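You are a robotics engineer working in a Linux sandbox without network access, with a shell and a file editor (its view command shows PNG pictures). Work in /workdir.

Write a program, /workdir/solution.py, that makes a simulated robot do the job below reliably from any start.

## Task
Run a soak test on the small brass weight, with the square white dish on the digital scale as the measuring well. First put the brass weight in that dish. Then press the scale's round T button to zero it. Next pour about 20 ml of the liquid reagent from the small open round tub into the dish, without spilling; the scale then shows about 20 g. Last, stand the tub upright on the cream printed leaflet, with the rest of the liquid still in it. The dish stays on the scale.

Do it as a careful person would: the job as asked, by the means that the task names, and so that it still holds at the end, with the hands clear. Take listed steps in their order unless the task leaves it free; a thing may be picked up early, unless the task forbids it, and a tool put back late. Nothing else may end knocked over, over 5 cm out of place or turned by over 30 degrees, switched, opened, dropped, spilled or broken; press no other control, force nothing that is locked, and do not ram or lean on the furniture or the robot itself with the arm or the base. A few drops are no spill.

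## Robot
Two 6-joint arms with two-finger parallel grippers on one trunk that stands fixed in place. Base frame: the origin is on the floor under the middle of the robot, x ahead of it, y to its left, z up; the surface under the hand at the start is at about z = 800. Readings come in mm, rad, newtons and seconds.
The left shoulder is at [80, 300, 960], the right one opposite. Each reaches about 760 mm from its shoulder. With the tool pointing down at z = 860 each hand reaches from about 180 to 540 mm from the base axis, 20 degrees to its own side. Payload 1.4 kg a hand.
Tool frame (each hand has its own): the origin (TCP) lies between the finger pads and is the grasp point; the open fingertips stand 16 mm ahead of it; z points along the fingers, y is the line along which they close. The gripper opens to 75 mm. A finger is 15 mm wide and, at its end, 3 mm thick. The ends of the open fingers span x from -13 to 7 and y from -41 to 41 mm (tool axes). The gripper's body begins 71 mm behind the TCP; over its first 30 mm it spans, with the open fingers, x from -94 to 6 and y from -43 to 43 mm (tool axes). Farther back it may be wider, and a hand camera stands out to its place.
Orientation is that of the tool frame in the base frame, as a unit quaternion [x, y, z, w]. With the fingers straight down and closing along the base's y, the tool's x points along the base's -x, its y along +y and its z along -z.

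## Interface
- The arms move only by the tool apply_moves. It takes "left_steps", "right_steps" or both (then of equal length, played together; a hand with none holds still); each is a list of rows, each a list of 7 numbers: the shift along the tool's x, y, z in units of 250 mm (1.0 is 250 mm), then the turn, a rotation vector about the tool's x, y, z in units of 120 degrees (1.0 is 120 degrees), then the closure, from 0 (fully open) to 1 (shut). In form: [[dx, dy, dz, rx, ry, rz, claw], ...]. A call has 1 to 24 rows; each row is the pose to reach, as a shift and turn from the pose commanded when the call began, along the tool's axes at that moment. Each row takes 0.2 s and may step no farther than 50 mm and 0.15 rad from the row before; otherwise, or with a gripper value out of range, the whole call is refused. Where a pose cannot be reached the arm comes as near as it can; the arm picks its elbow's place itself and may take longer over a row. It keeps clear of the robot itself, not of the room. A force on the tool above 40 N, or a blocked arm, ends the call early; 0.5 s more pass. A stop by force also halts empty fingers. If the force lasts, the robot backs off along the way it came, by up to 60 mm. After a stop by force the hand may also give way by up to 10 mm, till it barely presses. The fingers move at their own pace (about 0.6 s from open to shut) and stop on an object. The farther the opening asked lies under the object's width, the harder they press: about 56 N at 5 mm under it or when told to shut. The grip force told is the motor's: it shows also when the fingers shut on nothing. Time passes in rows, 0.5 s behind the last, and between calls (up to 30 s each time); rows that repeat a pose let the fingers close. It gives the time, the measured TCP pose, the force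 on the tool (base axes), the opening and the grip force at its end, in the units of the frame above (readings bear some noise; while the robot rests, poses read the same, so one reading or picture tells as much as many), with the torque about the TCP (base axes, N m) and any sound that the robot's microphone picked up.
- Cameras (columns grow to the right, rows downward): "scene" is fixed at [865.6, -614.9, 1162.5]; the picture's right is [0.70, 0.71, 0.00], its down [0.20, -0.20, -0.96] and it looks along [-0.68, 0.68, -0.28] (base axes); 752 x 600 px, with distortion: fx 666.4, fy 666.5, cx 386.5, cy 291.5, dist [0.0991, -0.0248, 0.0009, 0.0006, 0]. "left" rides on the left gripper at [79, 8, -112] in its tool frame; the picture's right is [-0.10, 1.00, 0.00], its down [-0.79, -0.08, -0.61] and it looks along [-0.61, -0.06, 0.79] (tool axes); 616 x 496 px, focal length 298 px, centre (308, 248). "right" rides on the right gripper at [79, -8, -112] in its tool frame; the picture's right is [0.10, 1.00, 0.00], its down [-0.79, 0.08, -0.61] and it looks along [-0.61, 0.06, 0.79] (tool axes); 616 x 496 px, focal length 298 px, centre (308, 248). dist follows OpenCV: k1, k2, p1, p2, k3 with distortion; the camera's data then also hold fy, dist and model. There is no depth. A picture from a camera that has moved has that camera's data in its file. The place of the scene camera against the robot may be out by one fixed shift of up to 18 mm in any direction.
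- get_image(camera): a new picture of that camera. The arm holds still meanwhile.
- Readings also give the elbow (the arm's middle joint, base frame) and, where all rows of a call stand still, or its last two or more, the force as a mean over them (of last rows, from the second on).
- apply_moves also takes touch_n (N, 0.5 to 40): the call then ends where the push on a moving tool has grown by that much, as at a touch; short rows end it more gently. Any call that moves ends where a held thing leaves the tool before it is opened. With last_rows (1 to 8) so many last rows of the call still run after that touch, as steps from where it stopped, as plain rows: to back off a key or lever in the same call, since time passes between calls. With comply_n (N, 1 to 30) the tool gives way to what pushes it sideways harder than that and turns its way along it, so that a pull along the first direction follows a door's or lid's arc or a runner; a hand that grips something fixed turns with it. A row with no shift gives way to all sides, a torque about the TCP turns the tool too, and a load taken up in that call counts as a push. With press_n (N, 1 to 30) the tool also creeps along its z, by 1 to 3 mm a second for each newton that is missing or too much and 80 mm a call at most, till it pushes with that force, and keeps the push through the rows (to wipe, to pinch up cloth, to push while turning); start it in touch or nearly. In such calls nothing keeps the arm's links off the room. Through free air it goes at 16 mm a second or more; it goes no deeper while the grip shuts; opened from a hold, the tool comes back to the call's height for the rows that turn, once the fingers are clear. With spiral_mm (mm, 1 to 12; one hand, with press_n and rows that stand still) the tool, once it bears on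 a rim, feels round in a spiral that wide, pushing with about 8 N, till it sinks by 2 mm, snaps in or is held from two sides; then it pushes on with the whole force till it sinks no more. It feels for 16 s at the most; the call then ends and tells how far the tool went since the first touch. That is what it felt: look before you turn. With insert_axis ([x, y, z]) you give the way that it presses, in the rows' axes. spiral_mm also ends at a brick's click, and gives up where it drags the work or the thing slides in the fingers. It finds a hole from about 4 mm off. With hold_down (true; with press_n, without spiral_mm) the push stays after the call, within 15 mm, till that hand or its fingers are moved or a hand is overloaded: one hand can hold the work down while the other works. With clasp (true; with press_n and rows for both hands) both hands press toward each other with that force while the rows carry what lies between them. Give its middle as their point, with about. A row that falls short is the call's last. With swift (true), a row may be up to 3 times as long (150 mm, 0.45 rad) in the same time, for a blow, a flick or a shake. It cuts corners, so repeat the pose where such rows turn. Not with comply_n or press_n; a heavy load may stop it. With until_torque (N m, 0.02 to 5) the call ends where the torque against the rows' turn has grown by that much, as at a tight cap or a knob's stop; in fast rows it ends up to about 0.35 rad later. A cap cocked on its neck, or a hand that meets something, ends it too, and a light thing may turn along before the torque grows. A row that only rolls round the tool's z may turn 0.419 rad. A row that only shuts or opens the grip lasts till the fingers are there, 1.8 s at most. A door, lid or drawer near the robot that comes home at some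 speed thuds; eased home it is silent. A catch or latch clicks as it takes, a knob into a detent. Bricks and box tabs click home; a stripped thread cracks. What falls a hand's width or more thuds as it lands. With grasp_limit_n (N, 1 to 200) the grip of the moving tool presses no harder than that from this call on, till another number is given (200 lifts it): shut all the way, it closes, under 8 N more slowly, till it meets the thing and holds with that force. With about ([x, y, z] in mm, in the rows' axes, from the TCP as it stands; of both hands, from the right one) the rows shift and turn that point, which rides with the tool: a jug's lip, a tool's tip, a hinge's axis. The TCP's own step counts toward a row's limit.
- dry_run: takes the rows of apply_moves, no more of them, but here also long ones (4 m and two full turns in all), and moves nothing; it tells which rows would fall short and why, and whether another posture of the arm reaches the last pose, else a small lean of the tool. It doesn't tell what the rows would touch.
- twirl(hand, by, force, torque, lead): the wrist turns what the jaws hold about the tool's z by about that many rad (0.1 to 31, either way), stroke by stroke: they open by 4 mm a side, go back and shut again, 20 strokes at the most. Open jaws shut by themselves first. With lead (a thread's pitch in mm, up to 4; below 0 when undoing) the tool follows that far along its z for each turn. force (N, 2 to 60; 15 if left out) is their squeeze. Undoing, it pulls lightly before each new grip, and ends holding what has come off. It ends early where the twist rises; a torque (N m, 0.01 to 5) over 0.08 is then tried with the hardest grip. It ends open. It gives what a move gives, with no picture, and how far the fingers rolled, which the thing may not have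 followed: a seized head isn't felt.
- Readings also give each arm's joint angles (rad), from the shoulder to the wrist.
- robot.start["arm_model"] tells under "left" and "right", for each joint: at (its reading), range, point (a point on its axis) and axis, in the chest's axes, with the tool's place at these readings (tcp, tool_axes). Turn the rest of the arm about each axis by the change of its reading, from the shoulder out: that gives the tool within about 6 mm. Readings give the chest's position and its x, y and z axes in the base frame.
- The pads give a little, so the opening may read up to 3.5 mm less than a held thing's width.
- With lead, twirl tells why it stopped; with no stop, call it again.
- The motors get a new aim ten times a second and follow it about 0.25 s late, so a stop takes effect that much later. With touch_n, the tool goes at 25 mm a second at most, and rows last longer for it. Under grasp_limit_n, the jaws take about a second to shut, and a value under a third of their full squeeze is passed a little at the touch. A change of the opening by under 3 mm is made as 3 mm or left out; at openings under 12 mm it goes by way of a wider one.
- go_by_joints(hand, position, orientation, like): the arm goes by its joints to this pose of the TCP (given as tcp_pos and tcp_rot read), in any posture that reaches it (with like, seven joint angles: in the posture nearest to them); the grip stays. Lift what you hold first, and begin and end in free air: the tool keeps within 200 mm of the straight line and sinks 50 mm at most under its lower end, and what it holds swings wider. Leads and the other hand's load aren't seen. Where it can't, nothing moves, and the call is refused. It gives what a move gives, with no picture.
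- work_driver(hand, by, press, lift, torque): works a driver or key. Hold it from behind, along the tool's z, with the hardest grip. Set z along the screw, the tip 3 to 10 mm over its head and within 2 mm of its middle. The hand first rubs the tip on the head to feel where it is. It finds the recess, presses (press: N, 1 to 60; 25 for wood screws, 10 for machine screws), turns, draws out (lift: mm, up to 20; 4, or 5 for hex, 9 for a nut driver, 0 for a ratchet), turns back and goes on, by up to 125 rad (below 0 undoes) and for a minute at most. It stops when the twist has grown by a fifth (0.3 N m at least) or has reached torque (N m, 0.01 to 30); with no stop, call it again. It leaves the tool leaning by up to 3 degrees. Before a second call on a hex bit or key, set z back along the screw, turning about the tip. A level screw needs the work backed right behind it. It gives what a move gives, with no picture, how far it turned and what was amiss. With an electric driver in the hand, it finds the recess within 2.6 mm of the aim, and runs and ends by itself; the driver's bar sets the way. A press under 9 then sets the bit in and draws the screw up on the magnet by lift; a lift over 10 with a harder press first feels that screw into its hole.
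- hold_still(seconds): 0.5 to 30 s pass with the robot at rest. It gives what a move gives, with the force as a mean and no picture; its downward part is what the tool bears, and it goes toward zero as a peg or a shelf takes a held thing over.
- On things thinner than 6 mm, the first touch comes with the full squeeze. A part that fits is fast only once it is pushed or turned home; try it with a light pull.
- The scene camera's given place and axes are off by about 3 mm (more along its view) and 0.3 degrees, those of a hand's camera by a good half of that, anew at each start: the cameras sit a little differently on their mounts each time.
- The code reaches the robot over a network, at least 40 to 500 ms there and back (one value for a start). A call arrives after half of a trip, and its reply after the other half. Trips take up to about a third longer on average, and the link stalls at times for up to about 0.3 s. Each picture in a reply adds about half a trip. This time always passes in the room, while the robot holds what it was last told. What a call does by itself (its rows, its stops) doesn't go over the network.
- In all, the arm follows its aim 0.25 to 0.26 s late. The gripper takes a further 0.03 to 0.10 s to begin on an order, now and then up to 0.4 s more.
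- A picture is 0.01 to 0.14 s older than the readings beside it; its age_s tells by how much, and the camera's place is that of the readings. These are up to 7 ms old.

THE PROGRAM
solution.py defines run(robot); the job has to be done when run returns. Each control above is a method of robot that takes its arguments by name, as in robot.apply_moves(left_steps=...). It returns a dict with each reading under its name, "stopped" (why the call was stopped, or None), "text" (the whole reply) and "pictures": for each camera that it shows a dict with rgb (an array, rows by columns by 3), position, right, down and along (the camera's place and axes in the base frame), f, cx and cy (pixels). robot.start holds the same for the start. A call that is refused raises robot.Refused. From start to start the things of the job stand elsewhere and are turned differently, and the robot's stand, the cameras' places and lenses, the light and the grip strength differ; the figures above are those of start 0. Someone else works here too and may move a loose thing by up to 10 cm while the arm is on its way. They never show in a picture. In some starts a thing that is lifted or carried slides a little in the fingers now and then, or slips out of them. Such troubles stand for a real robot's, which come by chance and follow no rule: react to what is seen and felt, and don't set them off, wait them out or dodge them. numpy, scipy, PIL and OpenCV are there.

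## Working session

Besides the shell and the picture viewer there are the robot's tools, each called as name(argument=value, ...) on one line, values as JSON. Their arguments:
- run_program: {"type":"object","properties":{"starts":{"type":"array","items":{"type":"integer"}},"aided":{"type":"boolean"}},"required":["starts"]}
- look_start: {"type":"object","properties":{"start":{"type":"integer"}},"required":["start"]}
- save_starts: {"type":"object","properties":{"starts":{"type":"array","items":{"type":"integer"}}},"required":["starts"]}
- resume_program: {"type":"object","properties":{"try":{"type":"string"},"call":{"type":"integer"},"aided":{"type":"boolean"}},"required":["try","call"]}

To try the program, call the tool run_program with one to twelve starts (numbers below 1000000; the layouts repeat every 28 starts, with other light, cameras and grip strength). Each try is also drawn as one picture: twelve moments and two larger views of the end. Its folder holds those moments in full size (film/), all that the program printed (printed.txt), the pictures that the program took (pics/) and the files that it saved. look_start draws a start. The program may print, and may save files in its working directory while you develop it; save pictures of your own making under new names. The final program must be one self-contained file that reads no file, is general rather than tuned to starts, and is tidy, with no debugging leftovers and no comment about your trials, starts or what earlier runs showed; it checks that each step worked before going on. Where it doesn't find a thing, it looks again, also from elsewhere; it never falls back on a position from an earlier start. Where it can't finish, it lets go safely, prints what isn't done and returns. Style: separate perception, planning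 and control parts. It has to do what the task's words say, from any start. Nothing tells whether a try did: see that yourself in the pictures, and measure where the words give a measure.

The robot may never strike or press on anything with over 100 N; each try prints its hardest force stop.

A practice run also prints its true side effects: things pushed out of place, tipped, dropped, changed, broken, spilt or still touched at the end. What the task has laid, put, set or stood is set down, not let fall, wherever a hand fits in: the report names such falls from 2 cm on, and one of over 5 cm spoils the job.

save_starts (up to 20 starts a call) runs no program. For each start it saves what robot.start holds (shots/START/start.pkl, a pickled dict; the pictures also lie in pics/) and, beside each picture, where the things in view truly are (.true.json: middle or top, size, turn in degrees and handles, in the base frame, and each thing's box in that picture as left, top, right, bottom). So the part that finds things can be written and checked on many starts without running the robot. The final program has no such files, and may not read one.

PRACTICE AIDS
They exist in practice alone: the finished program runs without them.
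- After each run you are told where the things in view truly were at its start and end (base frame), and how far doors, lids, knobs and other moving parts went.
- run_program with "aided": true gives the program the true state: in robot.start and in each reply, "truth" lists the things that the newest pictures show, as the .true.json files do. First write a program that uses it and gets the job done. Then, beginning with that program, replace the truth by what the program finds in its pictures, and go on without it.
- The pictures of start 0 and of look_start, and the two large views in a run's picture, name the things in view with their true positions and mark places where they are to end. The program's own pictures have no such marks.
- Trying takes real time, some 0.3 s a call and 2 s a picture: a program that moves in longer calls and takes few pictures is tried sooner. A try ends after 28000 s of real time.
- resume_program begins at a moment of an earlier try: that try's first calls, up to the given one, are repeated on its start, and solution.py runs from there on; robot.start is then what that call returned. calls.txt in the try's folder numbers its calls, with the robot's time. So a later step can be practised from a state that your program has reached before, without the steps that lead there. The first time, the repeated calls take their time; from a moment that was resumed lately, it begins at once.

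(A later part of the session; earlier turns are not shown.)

```bash
cd /workdir && cat src/d_plan.py src/e_control.py
```

```text
# ----------------------------------------------------------------------------- planning

WEIGHT_GRIP = np.array([-2.0, 0.0, 10.5])  # tool point that goes on the weight's middle
TUB_GRIP = np.array([-3.0, 0.0, 2.0])      # tool point that goes on the tub's axis...
TUB_GRIP_HEIGHT = 31.0                     # ...this high above its foot
FINGERTIP = np.array([3.0, 0.0, 16.0])
WEIGHT_OPENING = 40.0
TUB_STANDOFFS = (85.0, 50.0, 0.0)
STEEPEST_POUR = 80 * DEG
CARRY_GAP = 26.0    # room under a carried tub, so that it touches nothing if it slides
ARMS_APART = 135.0  # least distance between the middle lines of the two arms

# Where the tub's lip hangs, the hand's heading, how far that swings while the tub is tipped,
# and to which side of the heading it is tipped.
Pour = namedtuple("Pour", "spot heading swing aside")


def hand_skin(side, opening):
    """The gripper's points, with more between them so that nothing fits through."""
    return np.vstack([np.unique((part[:, None] + part).reshape(-1, 3) / 2, axis=0)
                      for part in hand_points(side, opening)])


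def lowest_gap(points, z):
    return points[:, 2].min() - z


def line_between(start, end, shares):
    twist = start.twist_to(end)
    return [start.twisted(twist * share) for share in shares]


def roomiest(options, enough, what):
    """Of (room, pose) pairs, the first pose with enough room, or else the one with the most."""
    tight = []
    for room, pose in options:
        if room >= enough:
            return pose
        tight.append((room, pose))
    if not tight:
        raise Setback(f"the hand cannot get at {what}")
    return max(tight, key=lambda option: option[0])[1]


def next_tilt_step(tilt, poured):
    """How much farther to tip the tub: briskly till it runs, then by less and less."""
    if poured == 0:
        return (8 if tilt < 20 * DEG else 3) * DEG
    grams_per_degree = 2.6
    return np.clip(0.7 * (DOSE - 1 - poured) / grams_per_degree, 0.4, 3) * DEG


class Planner:
    """Chooses poses that an arm can reach with room around the hand. Moves nothing."""

    def __init__(self, world):
        self.world, self.chains = world, world.chains

    def joints_for(self, side, pose):
        """Joint readings at which the tool truly has this pose, or None."""
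        joints = None
        for _ in range(2):
            joints = self.chains[side].inverse(pose.twisted(-self.world.error(side, joints)))
            if joints is None:
                break
        return joints

    def reaches(self, side, *poses):
        return all(self.body_gap(side, pose) > 12 and self.joints_for(side, pose) is not None
                   for pose in poses)

    def nearer_side(self, point):
        return sorted(SIDES, key=lambda side: self.chains[side].radius(point))

    # -- keeping clear

    def obstacles(self, points, ignore=()):
        """For each standing thing: how far the points are beside it, and the height of its top."""
        for name, size, top in (("scale", SCALE_SIZE, BUTTON_TOP), ("dish", DISH_SIZE, DISH_RIM),
                                ("tub", None, TABLE_Z + TUB_HEIGHT)):
            if name in self.world.known and name not in ignore:
                local = abs(self.world.frame(name).local(points)[:, :2])
                yield (norm(local) - TUB_RADIUS if size is None
                       else (local - np.divide(size, 2)).max(1)), top

    def room(self, points, ignore=()):
        """Least distance from the points to the table and to what stands on it."""
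        gaps = [np.maximum(beside, points[:, 2] - top).min()
                for beside, top in self.obstacles(points, ignore)]
        return min(gaps + [np.inf if "table" in ignore else lowest_gap(points, TABLE_Z)])

    def body_gap(self, side, pose):
        """Least distance from a hand to the robot's deck and to its own shoulder."""
        points = pose.apply(np.vstack(hand_points(side, FULL_OPENING)))
        deck = np.maximum(points[:, 0] - DECK_FRONT, points[:, 2] - DECK_TOP)
        return min(deck.min(), self.chains[side].radius(points).min() - SHOULDER_RADIUS)

    def spine(self, side, pose):
        """Points along the middle of an arm, from its fingers to its elbow."""
        hand = pose.apply([[0, 0, 0], [-20, 0, -45], [-44, 0, -85], [55, 0, -105],
                           [-70, 0, -166], [-44, 0, -240]])
        shoulder, link = self.chains[side].points[1], 260.0
        span = hand[-1] - shoulder
        rise = np.cross(span, np.cross(UP, span))
        rise *= np.sqrt(max(link ** 2 - span @ span / 4, 0)) / norm(rise)
        return np.vstack([hand, np.linspace(shoulder + span / 2 + rise, hand[-1], 4, False)])

    def arms_gap(self, side, pose, other_pose):
        return norm(self.spine(side, pose)[:, None] - self.spine(other_side(side), other_pose)).min()

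    def route(self, side, start, end, skin, margin, other_pose):
        """Poses to pass on the way to `end`: straight if there is room, else up, across and down."""
        apart = min(ARMS_APART - 20, self.arms_gap(side, start, other_pose) - 10)
        off_body = min(0, self.body_gap(side, start) - 2)
        if norm((end.p - start.p)[:2]) < 8:
            margin = min(margin, *(self.room(pose.apply(skin)) - 2 for pose in (start, end)))
        heights = min(start.p[2], end.p[2]) + np.array([0, 10, 20, 30, 45, 60, 80, 100, 130])
        for outward, height in itertools.product((0, 40), heights):
            first, last = (pose.shifted(UP * max(height - pose.p[2], 0)) for pose in (start, end))
            middle = line_between(first, last, [0.5])[0]
            middle = middle.shifted(level(self.chains[side].azimuth(middle.p)) * outward)
            stops = [stop for stop, needed in ((first, height > start.p[2] + 1), (middle, outward),
                                               (last, height > end.p[2] + 1)) if needed]
            way = [pose for ends in ((first, middle), (middle, last))
                   for pose in line_between(*ends, np.linspace(0, 1, 10))]
            if (all(self.room(pose.apply(skin)) >= margin and self.body_gap(side, pose) > off_body
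                    and self.arms_gap(side, pose, other_pose) >= apart for pose in way)
                    and self.reaches(side, *stops)):
                return stops + [end]
        raise Setback(f"there is no free way for the {side} hand")

    def overhead(self, side, inward, radius, height, lean):
        """A pose high over the table, given from the arm's base; its angles are in degrees."""
        heading = inward * DEG * (1 if side == "right" else -1)
        point = self.chains[side].points[0] + level(heading) * radius
        return tool_pose(np.r_[point[:2], TABLE_Z + height], heading, lean * DEG)

    def rest(self, side):
        return self.overhead(side, -10, 250, 250, 12)

    # -- looking

    def surveys(self, side):
        """Poses that between them show all the table within an arm's reach."""
        return [self.overhead(side, *place) for place in (
            (18, 290, 290, 23), (0, 230, 220, 6), (40, 300, 280, 26),
            (35, 230, 220, 6), (-15, 290, 290, 23), (-30, 230, 220, 6))]

    def viewpoints(self, side, target, distances, elevations, swings=(0,)):
        """Poses whose camera sees the target in the part of its picture that the fingers leave."""
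        skin = hand_skin(side, FULL_OPENING)
        for swing, distance, elevation in itertools.product(swings, distances, elevations):
            heading = self.chains[side].azimuth(target) + swing * DEG
            back = UP * np.sin(elevation * DEG) - level(heading) * np.cos(elevation * DEG)
            pose = tool_pose(target + back * distance, heading, (77 - elevation) * DEG,
                             hand_points(side, 0)[3].mean(0))
            if self.room(pose.apply(skin)) > 30 and self.reaches(side, pose):
                yield pose

    def display_in_sight(self, eye, side, poses):
        """Whether an eye sees the display past the dish, and past an arm in any of these poses."""
        sight = np.linspace(self.world.place("scale", SCALE_TOP, DISPLAY_AT), eye, 25)[1:]
        busy = np.vstack([self.spine(side, pose) for pose in poses])
        return norm(sight[:, None] - busy).min() > 75 and self.room(sight, ("scale", "table")) > 3

    def display_viewpoints(self, side, others):
        """Poses that see the display, and keep off the other arm in any of its poses."""
        target = self.world.place("scale", SCALE_TOP, DISPLAY_AT)
        eye = hand_points(side, 0)[3].mean(0)
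        for elevation, swing in itertools.product((38, 30, 48), (50, 30, 65, 10)):
            for pose in self.viewpoints(side, target, (260, 310, 370), [elevation],
                                        [swing if side == "right" else -swing]):
                if (all(self.arms_gap(side, pose, other) > ARMS_APART for other in others)
                        and self.display_in_sight(pose.apply(eye), other_side(side), others)):
                    yield pose
                    break

    # -- the weight and the button

    def weight_pose(self, side, point, lean, ignore, what):
        """A grip pose for the weight at a point, with room for the open fingers."""
        skin = hand_skin(side, WEIGHT_OPENING)

        def options():
            for swing in (0, 20, -20, 40, -40, 60, -60):
                heading = self.chains[side].azimuth(point) + swing * DEG
                pose = tool_pose(point, heading, lean, WEIGHT_GRIP)
                room = self.room(pose.apply(skin), ignore)
                if room > 2 and self.reaches(side, pose.shifted(UP * 45), pose):
                    yield room, pose

        return roomiest(options(), 12, what)

    def weight_pick(self, side, lean):
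        point = self.world.place("weight", 0)
        floor = self.world.floor_at(point)
        ignore = ("table",) if floor == TABLE_Z else ("table", "scale")
        point = point + UP * (floor + WEIGHT_HEIGHT / 2)
        return self.weight_pose(side, point, lean, ignore, "the weight")

    def weight_drop(self, side, lean):
        middle = self.world.place("dish", DISH_FLOOR + WEIGHT_HEIGHT / 2)
        point = middle - level(self.chains[side].azimuth(middle)) * 8
        return self.weight_pose(side, point, lean, ("scale", "dish"), "the dish")

    def weight_hand(self):
        """The hand and the lean that serve both to take the weight and to set it in the dish."""
        for side in self.nearer_side(self.world.place("weight", 0)):
            for lean in np.arange(15, 51, 5) * DEG:
                with suppress(Setback):
                    self.weight_drop(side, lean - 3 * DEG)
                    self.weight_pick(side, lean)
                    return side, lean
        raise Setback("no hand reaches both the weight and the dish")

    def button_press(self, side):
        point = self.world.place("scale", BUTTON_TOP, BUTTON_AT)
        skin = hand_skin(side, 0)
        for lean, swing in itertools.product(np.arange(15, 51, 5), (0, 25, -25)):
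            heading = self.chains[side].azimuth(point) + swing * DEG
            pose = tool_pose(point, heading, lean * DEG, FINGERTIP)
            if (self.room(pose.apply(skin), ("scale",)) > 10
                    and self.reaches(side, pose.shifted(UP * 50), pose)):
                return pose
        raise Setback("the button is out of reach")

    # -- the tub; `hold` is the tool's pose in the frame of the tub's foot

    def tub_stance(self, side, foot, hold):
        """A frame for the standing tub at which the open hand has room to come and go."""
        skin = hand_skin(side, FULL_OPENING)

        def options():
            for swing in (0, 12, -12, 25, -25, 40, -40):
                tub = Pose(foot, turn(UP * (self.chains[side].azimuth(foot) + swing * DEG)))
                grip = tub.times(hold)
                poses = [grip.shifted(-grip.R[:, 2] * standoff) for standoff in TUB_STANDOFFS]
                room = min(self.room(pose.apply(skin), ("tub", "table")) for pose in poses)
                if room > 3 and self.reaches(side, *poses, grip.shifted(UP * 50)):
                    yield room, tub

        return roomiest(options(), 12, "the tub")

    def free_stance(self, side, point, hold, shifts, what):
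        """A stance for the held tub at a point, or by one of the shifts farther from the arm."""
        for shift in shifts:
            with suppress(Setback):
                foot = point + level(self.chains[side].azimuth(point)) * shift
                tub = self.tub_stance(side, foot, hold)
                if self.room(tub.apply(tub_points()), ("tub", "table")) > 8:
                    return tub
        raise Setback(f"{what} is out of reach")

    def leaflet_stance(self, side, hold):
        middle = self.world.place("leaflet", TABLE_Z)
        return self.free_stance(side, middle, hold, (0, -10, -20, -30, -40), "the leaflet")

    def pour_pose(self, side, pour, hold, tilt):
        """The tool's pose with the tub tipped over its lip, as low over the dish as is safe."""
        ready = min(tilt / (38 * DEG), 1)
        heading = pour.heading + pour.swing * ready
        spot = pour.spot - level(pour.heading) * 30 * (1 - ready)
        axes = turn(level(heading + pour.aside + np.pi / 2) * tilt) @ turn(UP * heading)
        lip = level(pour.aside) * TUB_RADIUS + UP * TUB_HEIGHT
        tub = Pose(spot - axes @ lip, axes)
        points = np.vstack([tub.apply(tub_points()),
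                            tub.times(hold).apply(hand_skin(side, 2 * TUB_RADIUS))])
        gap = np.interp(ready, (0.5, 1), (CARRY_GAP + 2, 16))
        lift = max([(top + gap - np.maximum(beside - gap, 0) - points[:, 2]).max()
                    for beside, top in self.obstacles(points, ("tub",))] + [0])
        return tub.shifted(UP * lift).times(hold)

    def pour(self, side, hold):
        """A way to tip the tub so that the stream passes ahead of the lower finger."""
        if norm(hold.apply(TUB_GRIP) - UP * TUB_GRIP_HEIGHT) > 13:
            raise Setback("the tub has slid too far in the fingers to pour from")
        dish = self.world.frame("dish")
        heading = self.chains[side].azimuth(dish.p)
        inward = DEG if side == "right" else -DEG
        for aside, nearer, swing in itertools.product((62, 70, 78, 86), (5, 16, 27), (15, 30, 0)):
            spot = dish.p - level(heading) * nearer - level(heading + inward * (swing + aside)) * 5
            spot = dish.apply(np.clip(dish.local(spot), -22, 22)) + UP * (DISH_RIM + 25)
            pour = Pour(spot, heading, inward * swing, inward * aside)
            if all(self.reaches(side, self.pour_pose(side, pour, hold, share * STEEPEST_POUR))
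                   for share in (0.5, 1, 0.75, 0.25, 0)):
                return pour
        raise Setback("the hand cannot tip the tub over the dish")

    def tub_hand(self, to_pour):
        """The hand and the hold for the tub; if possible one that reaches all with some to spare."""
        foot = self.world.place("tub", TABLE_Z)
        uses = [[self.leaflet_stance, self.pour], [self.pour]] if to_pour else [[self.leaflet_stance]]
        sides = self.nearer_side(self.world.place("leaflet", 0))
        for spare, plans, side, lean in itertools.product((9, 0), uses, sides, (55, 50, 44)):
            hold = tool_pose(UP * TUB_GRIP_HEIGHT, 0, lean * DEG, TUB_GRIP)
            with suppress(Setback):
                self.tub_stance(side, foot, hold)
                for plan in plans:
                    plan(side, hold.shifted([spare, 0, 0]))
                return side, hold
        raise Setback("no hand can take the tub and go on with it")


# ----------------------------------------------------------------------------- control

class Held(namedtuple("Held", "name width shape home hold")):
    """A thing in the fingers, and their opening on it.

    `shape` is points on it in the frame of its foot, `home` is that frame where the thing
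    was taken, and `hold` is the tool's pose in that frame.
    """

    @property
    def points(self):
        return self.hold.local(self.shape)


class Arm:
    """Moves one hand to true poses, in spite of its soft joints and their friction."""

    FRICTION = np.array([3, 9, 7, 4, 3, 3]) * 1e-3  # about how far a joint trails its command

    def __init__(self, rig, side):
        self.rig, self.side, self.chain = rig, side, rig.world.chains[side]
        self.aim = self.read
        self.opening = FULL_OPENING
        self.trend = np.zeros(6)  # the way that each joint was last driven
        self.friction = self.FRICTION
        self.held = None

    def reading(self, name):
        return self.rig.readings[f"{self.side}_{name}"]

    @property
    def read(self):
        return Pose(np.array(self.reading("tcp_pos")),
                    Rotation.from_quat(self.reading("tcp_rot")).as_matrix())

    @property
    def joints(self):
        return np.array(self.reading("joint angles"))[Chain.JOINTS]

    @property
    def width(self):
        return self.reading("width")

    @property
    def pose(self):
        """Where the tool truly is, as far as the pictures have told."""
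        return self.read.twisted(self.rig.world.error(self.side))

    @property
    def skin(self):
        skin = hand_skin(self.side, max(self.opening, self.width))
        return np.vstack([skin, self.held.points]) if self.held else skin

    def send(self, aims, **options):
        """Plays a list of commanded poses."""
        claw = 1 - self.opening / FULL_OPENING
        rows = [[*(self.aim.local(aim.p) / 250).tolist(),
                 *(turn_of(self.aim.R.T @ aim.R) / (120 * DEG)).tolist(), claw] for aim in aims]
        self.rig.call("apply_moves", **{self.side + "_steps": rows}, **options)
        stopped = self.rig.readings["stopped"]
        if not stopped and "out of reach" in self.rig.readings["text"]:
            stopped = f"the {self.side} arm does not reach that far"
        self.aim = self.read if stopped else aims[-1]
        self.check_held(stopped and "left the tool" in stopped)
        if stopped:
            raise Setback(stopped)

    def check_held(self, lost=False):
        if self.held and (lost or self.width < 0.6 * self.held.width):
            name, self.held = self.held.name, None
            raise Setback(f"the {name} has slipped out of the fingers")

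    def steer(self, end, pace):
        """Leads the command straight to `end`, easing in and out, at about `pace` mm a row."""
        twist = self.aim.twist_to(end)
        length = max(norm(twist[:3]), 330 * norm(twist[3:]))
        count = int(max(min(length / pace + 1, 22), length / 30) + 1)
        shares = (1 - np.cos(np.pi * np.arange(1, count + 1) / count)) / 2
        aims = line_between(self.aim, end, shares) + [end] * int(length > 60)
        for first in range(0, len(aims), 24):
            self.send(aims[first:first + 24])

    def move(self, target, pace=30.0, slack=30.0):
        """Straight to the target, with the command set ahead by what each joint will trail."""
        joints = self.rig.planner.joints_for(self.side, target)
        read = target.twisted(-self.rig.world.error(self.side, joints))
        jacobian = self.chain.forward(self.joints)[1]
        lag = self.chain.joint_step(jacobian, self.read.twist_to(self.aim))
        if joints is not None and norm(joints - self.joints) > 0.15:
            jacobian = self.chain.forward(joints)[1]
        way = self.chain.joint_step(jacobian, self.read.twist_to(read))
        trend = np.where(abs(way) > 0.003, np.sign(way), self.trend)
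        lag, self.trend = lag + self.friction * (trend - self.trend), trend
        self.steer(read.twisted(jacobian @ np.clip(lag, -0.05, 0.05)), pace)
        if norm(self.pose.p - target.p) > slack:
            raise Setback(f"the {self.side} hand has not got where it was sent")

    def travel(self, target, pace=30.0, margin=20.0):
        """To the target, clear of the things on the table and of the other arm."""
        other = self.rig.arms[other_side(self.side)]
        for stop in self.rig.planner.route(self.side, self.pose, target, self.skin, margin, other.pose):
            self.move(stop, pace)

    def settle(self, target, tolerance=1.5):
        """Works off what a move has left over, sideways above all; gives the distance that remains."""
        for _ in range(4):
            twist = self.pose.twist_to(target)
            if norm(twist[:3] * [1, 1, 0.4]) < tolerance and norm(twist[3:]) < 1.5 * DEG:
                break
            trend = self.trend
            self.move(target, 8)
            short = self.chain.joint_step(self.chain.forward(self.joints)[1], self.pose.twist_to(target))
            self.friction = np.clip(self.friction + 0.2 * short * (self.trend - trend),
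                                    0.3 * self.FRICTION, 1.6 * self.FRICTION)
        return norm(self.pose.p - target.p)

    def lower_onto(self, gap, overtravel=10.0):
        """Goes down onto something believed to lie `gap` below, and gives what was left of that.

        The joints' friction swamps a light force, so the touch is told by the hand staying
        behind its command; the soft arm then presses with a few newtons, which are taken off.
        """
        start = self.pose
        for depth in gap + overtravel + np.array([0, 6, 12]):
            self.move(start.shifted(-UP * depth), 3, slack=np.inf)
            behind = depth - (start.p[2] - self.pose.p[2])
            if behind > overtravel - 4:
                left = gap - (start.p[2] - self.pose.p[2])
                self.steer(self.aim.shifted(UP * (behind - 2)), 8)
                return left
        raise Setback(f"the {self.side} hand met nothing below it")

    def set_opening(self, opening):
        self.opening = opening
        self.send([self.aim])

    def grip(self, name, widths, shape, foot):
        """Shuts the fingers on a thing that stands at `foot`, and checks its width."""
        self.opening = 0.0
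        self.send([self.aim], grasp_limit_n=GRIP_FORCE)
        self.rig.wait(0.5)
        if not widths[0] < self.width < widths[1]:
            raise Setback(f"the {name} is not in the fingers, which read {self.width} mm")
        home = Pose(foot, turn(UP * heading_of(self.pose.R[:, 2])))
        self.held = Held(name, self.width, shape, home, home.inverse().times(self.pose))
        self.rig.world.known.discard(name)

    def set_down(self, floor, doubt=12.0):
        """Lowers what the hand holds onto the face below it, lets go and draws back."""
        held = self.held
        if self.lower_onto(lowest_gap(self.pose.apply(self.skin), floor)) > doubt:
            raise Setback(f"the {held.name} has met something on its way down")
        self.rig.world.put(held.name, np.r_[self.pose.times(held.hold.inverse()).p[:2], 0])
        self.held = None
        self.set_opening(min(held.width + 14, FULL_OPENING))
        self.move(self.pose.shifted(-self.pose.R[:, 2] * max(held.width + 20, 45)), 8)


class Rig:
    """The robot with its latest readings, both arms, and what is known of the table."""

    def __init__(self, robot):
        self.robot, self.readings = robot, robot.start
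        self.world = World({side: Chain(robot.start, side) for side in SIDES})
        self.planner = Planner(self.world)
        self.arms = {side: Arm(self, side) for side in SIDES}
        self.scene_eye = np.array(robot.start["pictures"]["scene"]["position"])
        self.mounts = {side: self.arms[side].read.local(robot.start["pictures"][side]["position"])
                       for side in SIDES}

    def call(self, control, **arguments):
        try:
            self.readings = getattr(self.robot, control)(**arguments)
        except self.robot.Refused as refusal:
            raise Setback(f"{control} was refused: {refusal}")
        for side, arm in self.arms.items():
            self.world.arm_moved(side, arm.joints)

    def wait(self, seconds):
        self.call("hold_still", seconds=seconds)
        for arm in self.arms.values():
            arm.check_held()

    def view(self, camera, blank_held=True):
        """A new picture, taken at rest, with the hands and what they hold blanked out."""
        own = self.arms.get(camera)
        for _ in range(4):
            picture = self.robot.get_image(camera=camera)["pictures"][camera]
            if not own or norm(own.read.local(picture["position"]) - self.mounts[camera]) < 1.6:
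                break
            self.wait(0.5)
        view = View(camera, picture, own and own.read)
        view.correct(self.world.error(camera))
        for side, arm in self.arms.items():
            for part in hand_points(side, arm.width)[:3 if arm is own else 4]:
                view.cover(view.free, arm.pose.apply(part), 5)
            if arm.held and blank_held:
                view.cover(view.free, arm.pose.apply(arm.held.points), 9)
        return view

    def look(self, camera, *names):
        """Takes a picture and gives those of the named things that it shows."""
        view = self.view(camera)
        self.world.align(view)
        held = [arm.held.name for arm in self.arms.values() if arm.held]
        return {name for name in names if name not in held and self.world.locate(view, name)}
```

```bash
cd /workdir && cat src/f_task.py src/z_debug.py; cat dev/tub_parts.py dev/show.sh
```

```text
# ----------------------------------------------------------------------------- task

class Job:
    """The four steps; each checks its own result and is tried again after a setback."""

    TRIES = 18
    LANDMARKS = ("scale", "dish", "leaflet", "tub")

    def __init__(self, robot):
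        self.rig = Rig(robot)
        self.world, self.planner, self.arms = self.rig.world, self.rig.planner, self.rig.arms
        self.display = Display()
        self.lookouts_failed = 0  # how often the display was lost from sight while pouring
        self.tilt = 0.0           # how far the tub has been tipped so far
        self.poured = 0

    # -- sharing the room between the arms

    @property
    def carrier(self):
        return next((arm for arm in self.arms.values() if arm.held), None)

    def park(self, side):
        arm, rest = self.arms[side], self.planner.rest(side)
        if not arm.held and norm(arm.pose.p - rest.p) > 40:
            arm.travel(rest)

    def use(self, side):
        """Gives an arm, with the other one out of its way."""
        self.park(other_side(side))
        return self.arms[side]

    # -- finding and reading

    def survey(self):
        """Learns the table afresh, with all three cameras."""
        self.world.forget()
        self.rig.look("scene", *World.THINGS)
        for arm in self.arms.values():
            arm.move(arm.pose.shifted(UP * max(TABLE_Z + 150 - arm.pose.p[2], 0)))
        for side in SIDES:
            self.arms[side].travel(self.planner.surveys(side)[0])
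            self.rig.look(side, *World.THINGS)
        for name in self.LANDMARKS:
            self.find(name)

    def sees(self, camera, name):
        """Looks for a thing, after the landmarks that tell where the camera truly is."""
        return name in self.rig.look(camera, *dict.fromkeys((*self.LANDMARKS, name)))

    def find(self, name):
        """Makes sure that a thing's place is known, searching from place to place if it is not."""
        if name in self.world.known or self.sees("scene", name):
            return
        for side in SIDES:
            if not self.arms[side].held:
                for pose in self.planner.surveys(side):
                    with suppress(Setback):
                        self.use(side).travel(pose)
                        if self.sees(side, name):
                            return
                self.park(side)
        if not self.sees("scene", name):
            raise Setback(f"the {name} is nowhere to be seen")

    def confirm(self, side, name):
        """Sees a thing with this hand's camera; one that is gone from its place is sought anew."""
        distances = (230, 280, 340) if name in ("weight", "tub") else (310, 260, 360)
        for _ in range(2):
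            self.find(name)
            for swings in ((0, 20, -20), (30, -30)):
                poses = self.planner.viewpoints(side, self.world.place(name, SCALE_TOP), distances,
                                                (55, 45, 65, 36, 74), swings)
                for pose in itertools.islice(poses, 1):
                    self.use(side).travel(pose)
                    if self.sees(side, name):
                        return
            self.world.known.discard(name)
        raise Setback(f"the {side} camera does not find the {name}")

    def check_below(self, name, cameras):
        """Makes sure, by any of these cameras, that the goal of a carried thing is still there."""
        if not any(name in self.rig.look(camera, *dict.fromkeys(("scale", name))) for camera in cameras):
            self.world.known.discard(name)
            raise Setback(f"the {name} is not under the hand")

    def lookouts(self, side, others):
        """Cameras that may see the scale, in turn: the scene's, and this hand's from several places.

        `others` are the poses that the other hand has or will have meanwhile.
        """
        places = list(itertools.islice(self.planner.display_viewpoints(side, others), 5))
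        clear = self.planner.display_in_sight(self.rig.scene_eye, other_side(side), others)
        places.insert(0 if clear else 2, None)
        first = self.lookouts_failed % len(places)
        for pose in places[first:] + places[:first]:
            if pose:
                self.arms[side].travel(pose)
            else:
                self.park(side)
            yield side if pose else "scene"

    def grams(self, camera):
        """What the display shows to a camera; None if it is hidden or unclear."""
        view = self.rig.view(camera)
        self.world.locate(view, "scale", all_over=False)
        return self.display.read(view, self.world.frame("scale"))

    def read_display(self, cameras):
        """What the display shows, and the first of these cameras that can read it."""
        for camera in cameras:
            shown = self.grams(camera)
            if shown is not None:
                return shown, camera
        raise Setback("the display cannot be read")

    # -- the weight

    def weight_in_dish(self):
        return self.world.floor_at(self.world.place("weight", 0)) == DISH_FLOOR

    def take_weight(self, side, lean):
        arm = self.use(side)
        arm.set_opening(WEIGHT_OPENING)

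        def hover(height):
            return self.planner.weight_pick(side, lean).shifted(UP * height)

        def see_weight():
            expected = self.world.place("weight", 0)
            if not self.rig.look(side, "weight") or norm(self.world.place("weight", 0) - expected) > 12:
                raise Setback("the weight is not where it was")

        for height in (45, 14):
            arm.travel(hover(height), margin=12)
            see_weight()
        floor = self.world.floor_at(self.world.place("weight", 0))
        for _ in range(3):
            arm.settle(hover(10))
            left = arm.lower_onto(lowest_gap(arm.pose.apply(arm.skin), floor), 8)
            if left > 9:
                raise Setback("the fingers met something above the table")
            self.world.felt(side, arm.pose.R @ FINGERTIP, left)
            arm.move(arm.pose.shifted(UP * 3), 3)  # so that the tips will not scrape the dish
            see_weight()
            if norm((self.world.place("weight", 0) - arm.pose.apply(WEIGHT_GRIP))[:2]) < 3.5:
                break
        else:
            raise Setback("the fingers do not come down round the weight")
        arm.grip("weight", (6, 17), weight_points(), self.world.place("weight", floor))
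        arm.move(arm.pose.shifted(UP * 22), 6)

    def weight_step(self):
        if not self.carrier:
            self.find("weight")
            side = self.planner.nearer_side(self.world.place("weight", 0))[0]
            self.confirm(side, "dish")
            self.confirm(side, "weight")
            if self.weight_in_dish():
                return
            self.take_weight(*self.planner.weight_hand())
        arm = self.carrier
        lean = np.arccos(-arm.held.hold.R[2, 2])

        def hover(height):
            return self.planner.weight_drop(arm.side, lean).shifted(UP * height)

        self.find("dish")
        arm.travel(hover(36), 15, margin=12)
        self.check_below("dish", (arm.side, "scene"))
        arm.settle(hover(36), 4)
        arm.move(hover(12), 6)
        arm.set_down(DISH_FLOOR)
        self.confirm(arm.side, "weight")
        if not self.weight_in_dish():
            raise Setback("the weight is not in the dish")

    # -- the button

    def zero_step(self):
        self.find("scale")
        side = self.planner.nearer_side(self.world.place("scale", 0, BUTTON_AT))[0]
        arm, other = self.use(side), self.arms[other_side(side)]
        arm.set_opening(0.0)
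        for overtravel in (15, 22, 30):
            self.confirm(side, "scale")
            for height in (45, 14):
                arm.travel(self.planner.button_press(side).shifted(UP * height), margin=12)
                self.rig.look(side, "scale", "dish")
            arm.settle(self.planner.button_press(side).shifted(UP * 12), 2)
            arm.lower_onto(arm.pose.apply(FINGERTIP)[2] - BUTTON_TOP, overtravel)
            arm.move(arm.pose.shifted(UP * 40))
            shown, _ = self.read_display(self.lookouts(side, [other.pose]))
            if shown == 0:
                return
        raise Setback(f"the scale shows {shown} g after its button was pressed")

    # -- the tub

    def take_tub(self, to_pour):
        for name in ("tub", "leaflet", "dish"):
            self.find(name)
        side, hold = self.planner.tub_hand(to_pour)
        if to_pour:
            self.confirm(side, "dish")
        self.confirm(side, "tub")
        side, hold = self.planner.tub_hand(to_pour)
        arm = self.use(side)
        arm.set_opening(FULL_OPENING)

        def approach(standoff):
            grip = self.planner.tub_stance(side, self.world.place("tub", TABLE_Z), hold).times(hold)
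            return grip.shifted(-grip.R[:, 2] * standoff)

        for standoff in TUB_STANDOFFS:
            if standoff == TUB_STANDOFFS[0]:
                arm.travel(approach(standoff))
            else:
                arm.move(approach(standoff), 7)
            expected = self.world.place("tub", 0)
            if ("tub" not in self.rig.look(side, "scale", "leaflet", "tub")
                    or norm(self.world.place("tub", 0) - expected) > 10):
                raise Setback("the tub is not where it was")
            if arm.settle(approach(standoff)) > 6:
                raise Setback("the hand does not get in line with the tub")
        arm.grip("tub", (58, 69), tub_points(), self.world.place("tub", TABLE_Z))
        arm.move(arm.pose.shifted(UP * 36), 4)

    def see_hold(self, arm):
        """Sees how the tub sits in the fingers now."""
        hold = seen_hold(self.rig.view(arm.side, blank_held=False), arm.held.hold)
        if not hold:
            raise Setback("the tub cannot be made out in the fingers")
        arm.held = arm.held._replace(hold=hold)
        return hold

    def bring_to_dish(self, arm):
        """Holds the tub ready over the dish, and gives the tool's pose for any tilt."""
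        hold = self.see_hold(arm)
        pose_at = partial(self.planner.pour_pose, arm.side, self.planner.pour(arm.side, hold), hold)
        arm.travel(pose_at(0), 8, CARRY_GAP)
        return pose_at

    def pour_step(self):
        if not self.carrier:
            self.take_tub(to_pour=True)
        self.find("dish")
        arm = self.use(self.carrier.side)
        pose_at = self.bring_to_dish(arm)
        lookouts = partial(self.lookouts, other_side(arm.side), [pose_at(tilt) for tilt in (0, 0.7, 1.1)])
        self.check_below("dish", itertools.chain([arm.side], lookouts()))
        shown, reader = self.read_display(lookouts())
        if shown and not self.tilt:
            raise Setback(f"the scale shows {shown} g before anything is poured")
        self.poured, self.tilt = shown, max(self.tilt - 8 * DEG, 0)
        pose_at = self.bring_to_dish(arm)
        arm.settle(pose_at(0), 4)
        try:
            self.tip_out(arm, pose_at, reader)
        finally:
            for tilt in np.arange(self.tilt - 20 * DEG, -20 * DEG, -20 * DEG):
                arm.move(pose_at(max(tilt, 0)), 20)
        self.rig.wait(1.0)
        self.poured, _ = self.read_display([reader])
        if self.poured < DOSE - 2:
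            raise Setback(f"only {self.poured} g are in the dish")

    def tip_out(self, arm, pose_at, reader):
        """Tips the tub step by step till the display shows the dose."""
        hold = arm.held.hold
        for tilt in np.arange(self.tilt, 0, -20 * DEG)[::-1]:
            arm.move(pose_at(tilt), 8)
        while self.poured < DOSE:
            slide = hold.twist_to(self.see_hold(arm))
            if norm(slide[:3]) > 6 or norm(slide[3:]) > 8 * DEG:
                raise Setback("the tub has slid in the fingers")
            tilt = self.tilt + next_tilt_step(self.tilt, self.poured)
            if tilt > STEEPEST_POUR + 8 * DEG or not self.planner.reaches(arm.side, pose_at(tilt)):
                raise Setback(f"the tub tips no farther, with {self.poured} g poured")
            step, self.tilt = pose_at(self.tilt).twist_to(pose_at(tilt)), tilt
            if self.poured:
                arm.steer(arm.aim.twisted(step), 5)  # uncorrected, so that no joint turns back
            else:
                arm.move(pose_at(tilt), 8)
            self.watch_flow(reader)

    def watch_flow(self, reader):
        """Waits till the display stands still or shows the dose."""
        for _ in range(12):
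            self.rig.wait(1.5 if self.poured else 0.5)
            shown = self.grams(reader)
            if shown is None or not self.poured - 1 <= shown <= self.poured + 20:
                self.lookouts_failed += 1
                raise Setback("the display cannot be followed")
            steady, self.poured = shown == self.poured, shown
            if steady or shown >= DOSE:
                return

    def tub_on_leaflet(self):
        off = self.world.frame("leaflet").local(self.world.place("tub", 0))[:2]
        return (abs(off) + TUB_FOOT_RADIUS < np.divide(LEAFLET_SIZE, 2)).all()

    def leaflet_step(self):
        if not self.carrier:
            self.take_tub(to_pour=False)
        self.find("leaflet")
        arm = self.use(self.carrier.side)

        def hover(height):
            hold = self.see_hold(arm)
            return self.planner.leaflet_stance(arm.side, hold).shifted(UP * height).times(hold)

        arm.travel(hover(45), 8, CARRY_GAP)
        self.check_below("leaflet", (arm.side, "scene"))
        arm.travel(hover(30), 8, CARRY_GAP)
        arm.settle(hover(12), 4)
        arm.set_down(TABLE_Z)
        self.confirm(arm.side, "tub")
        if not self.tub_on_leaflet():
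            raise Setback("the tub does not stand on the leaflet")

    # -- the whole

    def clear_hands(self):
        """Lifts the empty hands off the table and parks them."""
        for side, arm in self.arms.items():
            if not arm.held and arm.pose.p[2] < TABLE_Z + 110:
                if arm.opening == 0 and arm.width > 3:
                    arm.set_opening(min(arm.width + 20, FULL_OPENING))
                arm.move(arm.pose.shifted(UP * 70), 10, slack=np.inf)
            self.park(side)

    def put_back(self):
        """Sets what is still held down where it was taken."""
        arm = self.carrier
        if not arm:
            return
        home, hold = arm.held.home, arm.held.hold
        if norm((home.times(hold).p - arm.pose.p)[:2]) > 15:
            if arm.held.name == "tub":
                home = self.planner.free_stance(arm.side, home.p, hold, (0, 20, -20, 40), "its place")
            arm.travel(home.shifted(UP * 30).times(hold), 8, CARRY_GAP)
        arm.set_down(home.p[2], doubt=np.inf)

    def let_go(self):
        self.put_back()
        self.clear_hands()

    def recover(self, setbacks):
        """Gets ready for a new try: with a fresh grip and a fresh look if setbacks keep coming."""
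        if len(setbacks) > 1 and setbacks[-1] == setbacks[-2]:
            self.put_back()
        self.clear_hands()
        if len(setbacks) % 3 == 0 and not self.carrier:
            self.survey()

    def attempt(self, name, step):
        """Tries a step till it works; tells whether it did."""
        setbacks = []
        while len(setbacks) < self.TRIES:
            try:
                if setbacks:
                    self.recover(setbacks)
                step()
                return True
            except Setback as setback:
                setbacks.append(str(setback))
                print(f"Trying to {name}: {setback}.")
        return False

    def run(self):
        steps = [("find the things", self.survey),
                 ("put the weight in the dish", self.weight_step),
                 ("zero the scale", self.zero_step),
                 (f"pour {DOSE} g into the dish", self.pour_step),
                 ("stand the tub on the leaflet", self.leaflet_step)]
        while steps and self.attempt(*steps[0]):
            steps.pop(0)
        undone = [name for name, _ in steps]
        if not self.attempt("clear the hands", self.let_go):
            undone.append("clear the hands")
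        if undone:
            print("Not done:", "; ".join(undone) + ".")
        else:
            print(f"Done; the scale shows {self.poured} g.")


def run(robot):
    Job(robot).run()


# ---- development only
import pickle as _pk, traceback as _tb, time as _tm, builtins as _bi
np.set_printoptions(suppress=True, linewidth=200, precision=1)
_LOG = []; _F = open('debug.txt', 'w'); _J = {}
def _d(*a): _bi.print(*a, file=_F, flush=True)
def print(*a): _d('PRINT', *a); _bi.print(*a)
def _wrap(cls, name, after):
    f = getattr(cls, name)
    def g(self, *a, **k):
        r = f(self, *a, **k); after(self, r, *a, **k); return r
    setattr(cls, name, g)
def _mv(s, r, target, *a, **k):
    t = s.pose.twist_to(target); _d('%.1f' % s.rig.readings['clock'], 'move', s.side, target.p, 'left', t[:3], t[3:] / DEG, 'w', s.width, 'q3 %.2f' % s.joints[2], 'F', s.reading('force'))
_wrap(Arm, 'move', _mv)
_om = Arm.move
def _move(s, target, *a, **k):
    try: return _om(s, target, *a, **k)
    except Setback:
        _d('   FAILED move', target.p, 'pose', s.pose.p, 'read', s.read.p, 'aim', s.aim.p, 'q', [round(float(q), 2) for q in s.joints], s.rig.readings['text'][:300].replace('\n', ' | ')); raise
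Arm.move = _move
_wrap(Arm, 'lower_onto', lambda s, r, *a, **k: _d('   lower', np.array(a), 'left %.1f' % r, s.reading('force')))
_wrap(Arm, 'grip', lambda s, r, *a, **k: _d('   grip', s.width, s.reading('finger_force')))
def _ti(s, r, view, name, fit): _d('   saw', view.camera, name, '%.2f/%.2f' % (fit.share, fit.seen), s.frame(name).p[:2], 'err', s.error(view.camera)[:3], s.error(view.camera)[3:] / DEG)
_wrap(World, 'take_in', _ti)
def _rd(s, r, patch, steps):
    _d('   read', r[0], '%.2f %.2f' % r[1:]); _LOG.append(('ink', '?', r, None))
_wrap(Display, 'match', _rd)
def _vw(s, r, cam, **k):
    _d('  view', cam, len(_LOG)); _LOG.append(('view', cam, {k: v for k, v in s.readings.items() if k not in ('pictures', 'text')}, dict(s.world.__dict__, mean=s.world.mean.copy(), cov=s.world.cov.copy(), known=set(s.world.known), joints=dict(s.world.joints), chains=None), cv2.imencode('.png', r.rgb)[1], cv2.imencode('.png', r.free)[1], tuple(r.pivot), tuple(r.mount), r.focal, r.centre, r.lens))
_wrap(Rig, 'view', _vw)
def _cl(s, r, control, **k):
    if s.readings.get('stopped'): _d('   STOP', s.readings['stopped'][:150])
    odd = [l for l in s.readings['text'].split('\n') if not l.startswith(('left_', 'right_', 'clock', 'left joints allow', 'right joints allow'))]
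    if odd: _d('   TEXT', ' | '.join(odd)[:400])
    if s.readings.get('sound'): _d('   SOUND', s.readings['sound'])
_wrap(Rig, 'call', _cl)
def _sh(s, r, arm): _d('   hold', r.p, turn_of(r.R @ tool_pose(UP, 0, 55 * DEG).R.T) / DEG, '%.2f' % _J.get('share', 0))
_fo = fit_outline
def fit_outline(*a):
    r = _fo(*a); _J['share'] = r.share if r else 0; return r
_wrap(Job, 'see_hold', _sh)
_wrap(Planner, 'pour', lambda s, r, *a: _d('   pour', r and (r.spot, r.swing / DEG, r.aside / DEG)))
_wrap(Planner, 'weight_hand', lambda s, r, *a: _d('   weight hand', r[0], r[1] / DEG))
_nts = next_tilt_step
def next_tilt_step(tilt, poured, *a): _d('   TILT %.1f' % (tilt / DEG), poured); return _nts(tilt, poured, *a)
def run(robot):
    try: Job(robot).run()
    except Exception: _d(_tb.format_exc()); print(_tb.format_exc()[-600:])
    _pk.dump((_LOG, {k: v for k, v in robot.start.items() if k != 'pictures'}), open('log.pkl', 'wb'))
from lg import *
import os,collections
R=collections.defaultdict(list)
rows=[]
for run in sorted(glob.glob('/workdir/runs/01[237]*')):
    if run[-12:] in('013_start204','013_start205','013_start201'): continue
    log,start=load(run)
    for i,e in enumerate(log):
        if e[0]!='view' or e[1]=='scene' or 'tub' not in e[3]['known']: continue
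        w,v,rd=restore(e,start)
        if S.norm(w.place('tub',830)-v.eye.p)>330 or not v.overlooks(w.place('tub',830)): continue
        for n in ('scale','dish','leaflet'): w.locate(v,n,all_over=False)
        _,prior,spread=w.belief(v,'tub')
        fits=[S.fit_outline(v,v.free,'tub',prior,prior,spread,r) for r in ((4,3,2,2),(14,10,6,4,3,2,2))]
        fits=[f for f in fits if f]
        if not fits: continue
        f=max(fits,key=lambda f:f.share)
        if f.seen<.5: continue
        v.correct(f.values[:6]); fr=S.upright(*f.values[6:]); o=S.tub_outline(fr.local(v.eye.p))
        seen,nrm,off,st=S.match_edges(v,v.free,fr,o,2); z=(o[seen,2]-800).round(1); P=fr.apply(o[seen,:3])
        good=(abs(off)<np.maximum(1,.6*298/S.norm(P-v.eye.p)))&(st>.3)
        parts={'rim':z==57,'low':z==5.8,'b44':z==44.4,'b46':z==46.3,'flank':o[seen,5]>.5}
        ray=w.place('tub',830)-v.eye.p
        print(os.path.basename(run),i,'d %.0f el %.0f'%(S.norm(ray),np.degrees(np.arcsin(-ray[2]/S.norm(ray)))),'share %.2f'%f.share,' '.join('%s %d/%d'%(k,good[m].sum(),m.sum()) for k,m in parts.items()))
#!/bin/sh
# show.sh RUN [from to]: condensed debug log
f=$(ls -d /workdir/runs/*$1* | tail -1)/debug.txt
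grep -v "view " $f | sed -e 's/  */ /g' -e 's/\[ /[/g' -e 's/ \]/]/g' -e 's/ err .*//' | sed -n "${2:-1},${3:-9999}p" | cut -c1-140
```

```bash
cd /workdir/dev && cat lg.py && timeout 560 python3 tub_parts.py > /tmp/tp0.txt; wc -l /tmp/tp0.txt; awk '$8<0.75' /tmp/tp0.txt | head -70
```

```text
import sys, pickle, glob; sys.path.insert(0,'/workdir')
import importlib.util, numpy as np, cv2
spec=importlib.util.spec_from_file_location('clean','/workdir/clean.py'); S=importlib.util.module_from_spec(spec); spec.loader.exec_module(S)
np.set_printoptions(suppress=True, linewidth=200, precision=2)
def load(run):
    if not run.startswith('/'): run=sorted(glob.glob('/workdir/runs/*%s*'%run))[-1]
    return pickle.load(open(run+'/log.pkl','rb'))
def restore(entry, start):
    _,cam,rd,wd,png,free,pivot,mount,focal,centre,lens=entry[:11]
    w=S.World({s:S.Chain(start,s) for s in S.SIDES}); ch=w.chains
    w.__dict__.update(wd); w.chains=ch; w.mean=w.mean.copy(); w.cov=w.cov.copy(); w.known=set(w.known)
    pivot=S.Pose(*pivot); eye=pivot.times(S.Pose(*mount))
    pic=dict(rgb=cv2.imdecode(png,1),position=eye.p,right=eye.R[:,0],down=eye.R[:,1],along=eye.R[:,2],f=focal[0],fy=focal[1],cx=centre[0]+.5,cy=centre[1]+.5,dist=lens)
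    v=S.View(cam,pic,pivot); v.free=cv2.imdecode(free,0); v.bare=v.free.copy()
    if cam!='scene':
        v.correct(np.zeros(6)); v.bare=np.ones_like(v.free)
        for part in S.hand_points(cam,rd[cam+'_width'])[:3]: v.cover(v.bare,pivot.apply(part),5)
    v.correct(w.error(cam))
    return w,v,rd
def overlay(w,v,names=('scale','dish','leaflet','tub'),k=2,mask=True,extra=()):
    im=v.rgb.copy()
    if mask: im[v.free==0]=im[v.free==0]*0.7+np.array([40,0,0])
    im=cv2.resize(im,None,fx=k,fy=k,interpolation=cv2.INTER_CUBIC)
    pts=list(extra)
    for n in names:
        if n in w.known:
            f=w.frame(n); pts.append(f.apply(S.outline_of(n,f.local(v.eye.p))[:,:3]))
    for P in pts:
        for p in v.project(P):
            if abs(p).max()<5000: cv2.circle(im,tuple(np.round((p+.5)*k-.5).astype(int).tolist()),1,(255,0,0),-1)
    return im
def save(ims,cols,name='/workdir/pics/m.png',width=None):
    h=max(i.shape[0] for i in ims); w=max(i.shape[1] for i in ims)
    rows=-(-len(ims)//cols); out=np.zeros((rows*h,cols*w,3),np.uint8)
    for n,i in enumerate(ims):
        if i.ndim==2: i=np.dstack([i]*3)
        out[n//cols*h:n//cols*h+i.shape[0],n%cols*w:n%cols*w+i.shape[1]]=i
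    if width and out.shape[1]>width: out=cv2.resize(out,None,fx=width/out.shape[1],fy=width/out.shape[1],interpolation=cv2.INTER_AREA)
    cv2.imwrite(name,out[...,::-1])
if __name__=='__main__':
    log,start=load(sys.argv[1]); ims=[]
    for i in map(int,sys.argv[2:]):
        w,v,rd=restore(log[i],start); im=overlay(w,v)
        cv2.putText(im,str(i),(5,30),0,1,(0,255,0),2); ims.append(im)
    save(ims,min(len(ims),2 if len(ims)<5 else 3),width=1500)
57 /tmp/tp0.txt
017_start204 109 d 224 el 44 share 0.68 rim 27/60 low 17/17 b44 20/20 b46 20/20 flank 10/22
017_start205 16 d 213 el 53 share 0.68 rim 48/60 low 5/14 b44 14/17 b46 0/17 flank 22/22
017_start205 17 d 217 el 53 share 0.52 rim 30/60 low 6/15 b44 13/17 b46 7/17 flank 14/22
017_start205 22 d 217 el 53 share 0.60 rim 34/60 low 5/14 b44 12/17 b46 4/17 flank 22/22
017_start205 23 d 216 el 53 share 0.58 rim 33/60 low 8/15 b44 15/17 b46 10/17 flank 12/22
017_start205 26 d 216 el 53 share 0.61 rim 34/60 low 5/14 b44 13/17 b46 5/17 flank 22/22
017_start205 27 d 215 el 53 share 0.65 rim 33/60 low 6/14 b44 13/17 b46 12/18 flank 18/22
017_start205 32 d 216 el 52 share 0.62 rim 36/60 low 5/14 b44 14/17 b46 5/18 flank 22/22
017_start205 33 d 218 el 53 share 0.64 rim 37/60 low 4/14 b44 14/17 b46 11/17 flank 16/22
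017_start205 36 d 216 el 53 share 0.70 rim 42/60 low 6/14 b44 14/17 b46 7/17 flank 22/22
017_start205 37 d 216 el 53 share 0.55 rim 28/60 low 7/14 b44 14/18 b46 9/18 flank 14/22
017_start205 42 d 218 el 53 share 0.61 rim 39/60 low 5/14 b44 13/17 b46 3/17 flank 22/22
017_start205 43 d 217 el 53 share 0.55 rim 30/60 low 7/14 b44 14/17 b46 9/17 flank 11/22
017_start209 102 d 219 el 43 share 0.14 rim 2/60 low 9/17 b44 0/20 b46 0/20 flank 7/22
```

```bash
cd /workdir && sed -n 145,172p src/b_percept.py; dev/show.sh 017_start209 | grep -v "TEXT chest" | tail -42
```

```text
    pixels, along, normal = projected(view, frame, outline)
    spacing = 0.5 if reach < 5 else 1.0
    steps = np.arange(-reach - spacing, reach + 1.5 * spacing, spacing)
    line = pixels[:, None] + normal[:, None] * steps[:, None]
    clear = view.sample(free, line) > 0
    seen = clear[:, abs(steps) <= 3].all(1)
    profile = sum(view.sample(view.soft, line + along[:, None] * s) for s in (-2, 0, 2)) / 3
    slope = (profile[:, 2:] - profile[:, :-2]) / (2 * spacing)
    strength = norm(slope) * (clear[:, 2:] & clear[:, :-2])
    strength *= np.where((slope[..., 0] > 0) & (outline[:, 9:] > 0), 0.25, 1)
    steps, rows = steps[1:-1], np.arange(len(pixels))
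    peak = np.zeros_like(strength, bool)
    peak[:, 1:-1] = (strength[:, 1:-1] >= strength[:, :-2]) & (strength[:, 1:-1] > strength[:, 2:])
    best = (peak * np.sqrt(strength) * np.exp(-0.5 * (steps / reach) ** 2)).argmax(1)
    best = np.clip(best, 1, len(steps) - 2)
    before, top, after = (strength[rows, best + k] for k in (-1, 0, 1))
    offset = steps[best] + spacing * np.clip(
        0.5 * (before - after) / np.minimum(before - 2 * top + after, -1e-6), -1, 1)
    return seen, normal[seen], offset[seen], (top * peak[rows, best])[seen]


def sensitivity(view, points, normals, pivot, middle):
    """How points shift along normals in the picture per camera twist and per x, y, yaw."""
    pixels = view.project(points)
    pull = np.stack([((view.project(points + 0.1 * axis) - pixels) * normals).sum(1) / 0.1
                     for axis in np.eye(3)], 1)
    return np.c_[-pull, -np.cross(points - pivot, pull), pull[:, :2],
                 np.cross(points - middle, pull)[:, 2]]
 saw right scale 0.92/0.88 [452.6 -203.4]
 read 16 0.96 0.78
 hold [-1.6 -0.9 29.7] [-0.1 0.6 0.] 0.94
 TILT 55.1 16
 saw right scale 0.91/0.88 [452.6 -203.4]
 read 18 0.95 0.83
 saw right scale 0.91/0.88 [452.6 -203.4]
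 read 18 0.95 0.79
 hold [-1.2 -1. 30.1] [-0.2 0.9 0.] 0.94
 TILT 55.9 18
 saw right scale 0.92/0.88 [452.6 -203.3]
 read 19 0.96 0.71
 saw right scale 0.92/0.88 [452.6 -203.3]
 read 19 0.96 0.72
 hold [-1.8 -0.7 30.3] [-0.2 0.3 0.] 0.93
 TILT 56.3 19
 saw right scale 0.92/0.88 [452.6 -203.3]
 read 20 0.96 0.76
231.0 move left [504.9 -170.6 897.9] left [-0.6 -0.3 3.5] [-0.8 0.3 -0.3] w 63.5 q3 0.72 F [3.7, -6.1, -0.3]
233.7 move left [484.5 -152.8 905.2] left [-0.7 -1. 6.9] [-0.5 0.1 0.2] w 63.5 q3 1.03 F [3.4, -3.4, -1.9]
236.4 move left [465.6 -144. 898.5] left [0.5 -1.1 -0.6] [0.1 -0.4 -0.1] w 63.5 q3 1.37 F [-0.6, 0.0, -2.0]
 saw right scale 0.91/0.88 [452.6 -203.3]
 read 20 0.95 0.74
242.6 move right [306.3 -343.5 1050.] left [1.3 -0.7 2.4] [-0.2 -0.6 -0.6] w 0.0 q3 1.62 F [-3.0, 0.1, -2.8]
 hold [-1. -0.5 30.3] [-0.3 1.1 0.] 1.00
248.6 move left [592. 35.5 885.3] left [-0.5 1.7 -6.8] [0.2 0.4 0.3] w 63.5 q3 1.40 F [-4.2, 3.4, -0.1]
250.2 move left [592. 35.5 875.3] left [0.2 -1.3 0.5] [0. 0.1 -0.] w 63.5 q3 1.43 F [-0.2, -1.0, 0.2]
 saw left leaflet 1.00/0.50 [592.8 35.9]
 hold [-0.9 -0.5 30.3] [-0.4 1.2 0.] 0.99
252.4 move left [591.8 35.8 860.3] left [0.3 -0.2 -0.7] [-0.1 0.2 -0.3] w 63.5 q3 1.45 F [0.7, -0.7, 1.4]
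 hold [-0.6 -0.5 30.3] [-0.4 1.3 0.] 0.96
254.4 move left [592. 35.8 842.3] left [-0. 0.2 1.1] [-0. -0.3 0.1] w 63.5 q3 1.45 F [-1.8, 0.0, 0.8]
256.7 move left [592.1 35.6 820.5] left [-4.3 1.8 -9.4] [0.6 1.4 -0.1] w 63.5 q3 1.46 F [-0.1, -1.8, 2.5]
 lower [10.8] left -0.6 [-0.4, -0.5, -2.0]
262.4 move left [535.1 64.5 877.1] left [-2.7 1.2 -5.1] [0.3 0.4 -0.] w 74.9 q3 1.80 F [4.3, -2.2, -1.1]
264.6 move left [563.1 41.8 925.] left [-1. 0.1 -1.1] [-0. -0. 0.2] w 74.9 q3 0.64 F [8.0, -3.7, 3.0]
268.4 move left [547.4 22.4 918.2] left [4.3 -4.4 12.7] [-0.9 -1.5 0.] w 74.9 q3 1.02 F [-2.6, 2.2, -1.3]
 saw left leaflet 1.00/0.56 [592.9 35.8]
 saw left tub 0.80/1.00 [596.7 33.3]
271.8 move left [543.5 27.2 974.6] left [-2.6 3.2 -12.3] [1.2 1.5 -0.3] w 74.9 q3 0.62 F [-0.4, 0.0, -0.1]
275.7 move left [306.3 343.3 1050.] left [2.3 -0.1 0.8] [-0.8 0.5 -0.] w 74.9 q3 1.59 F [1.0, -0.6, 1.1]
PRINT Done; the scale shows 20 g.
```

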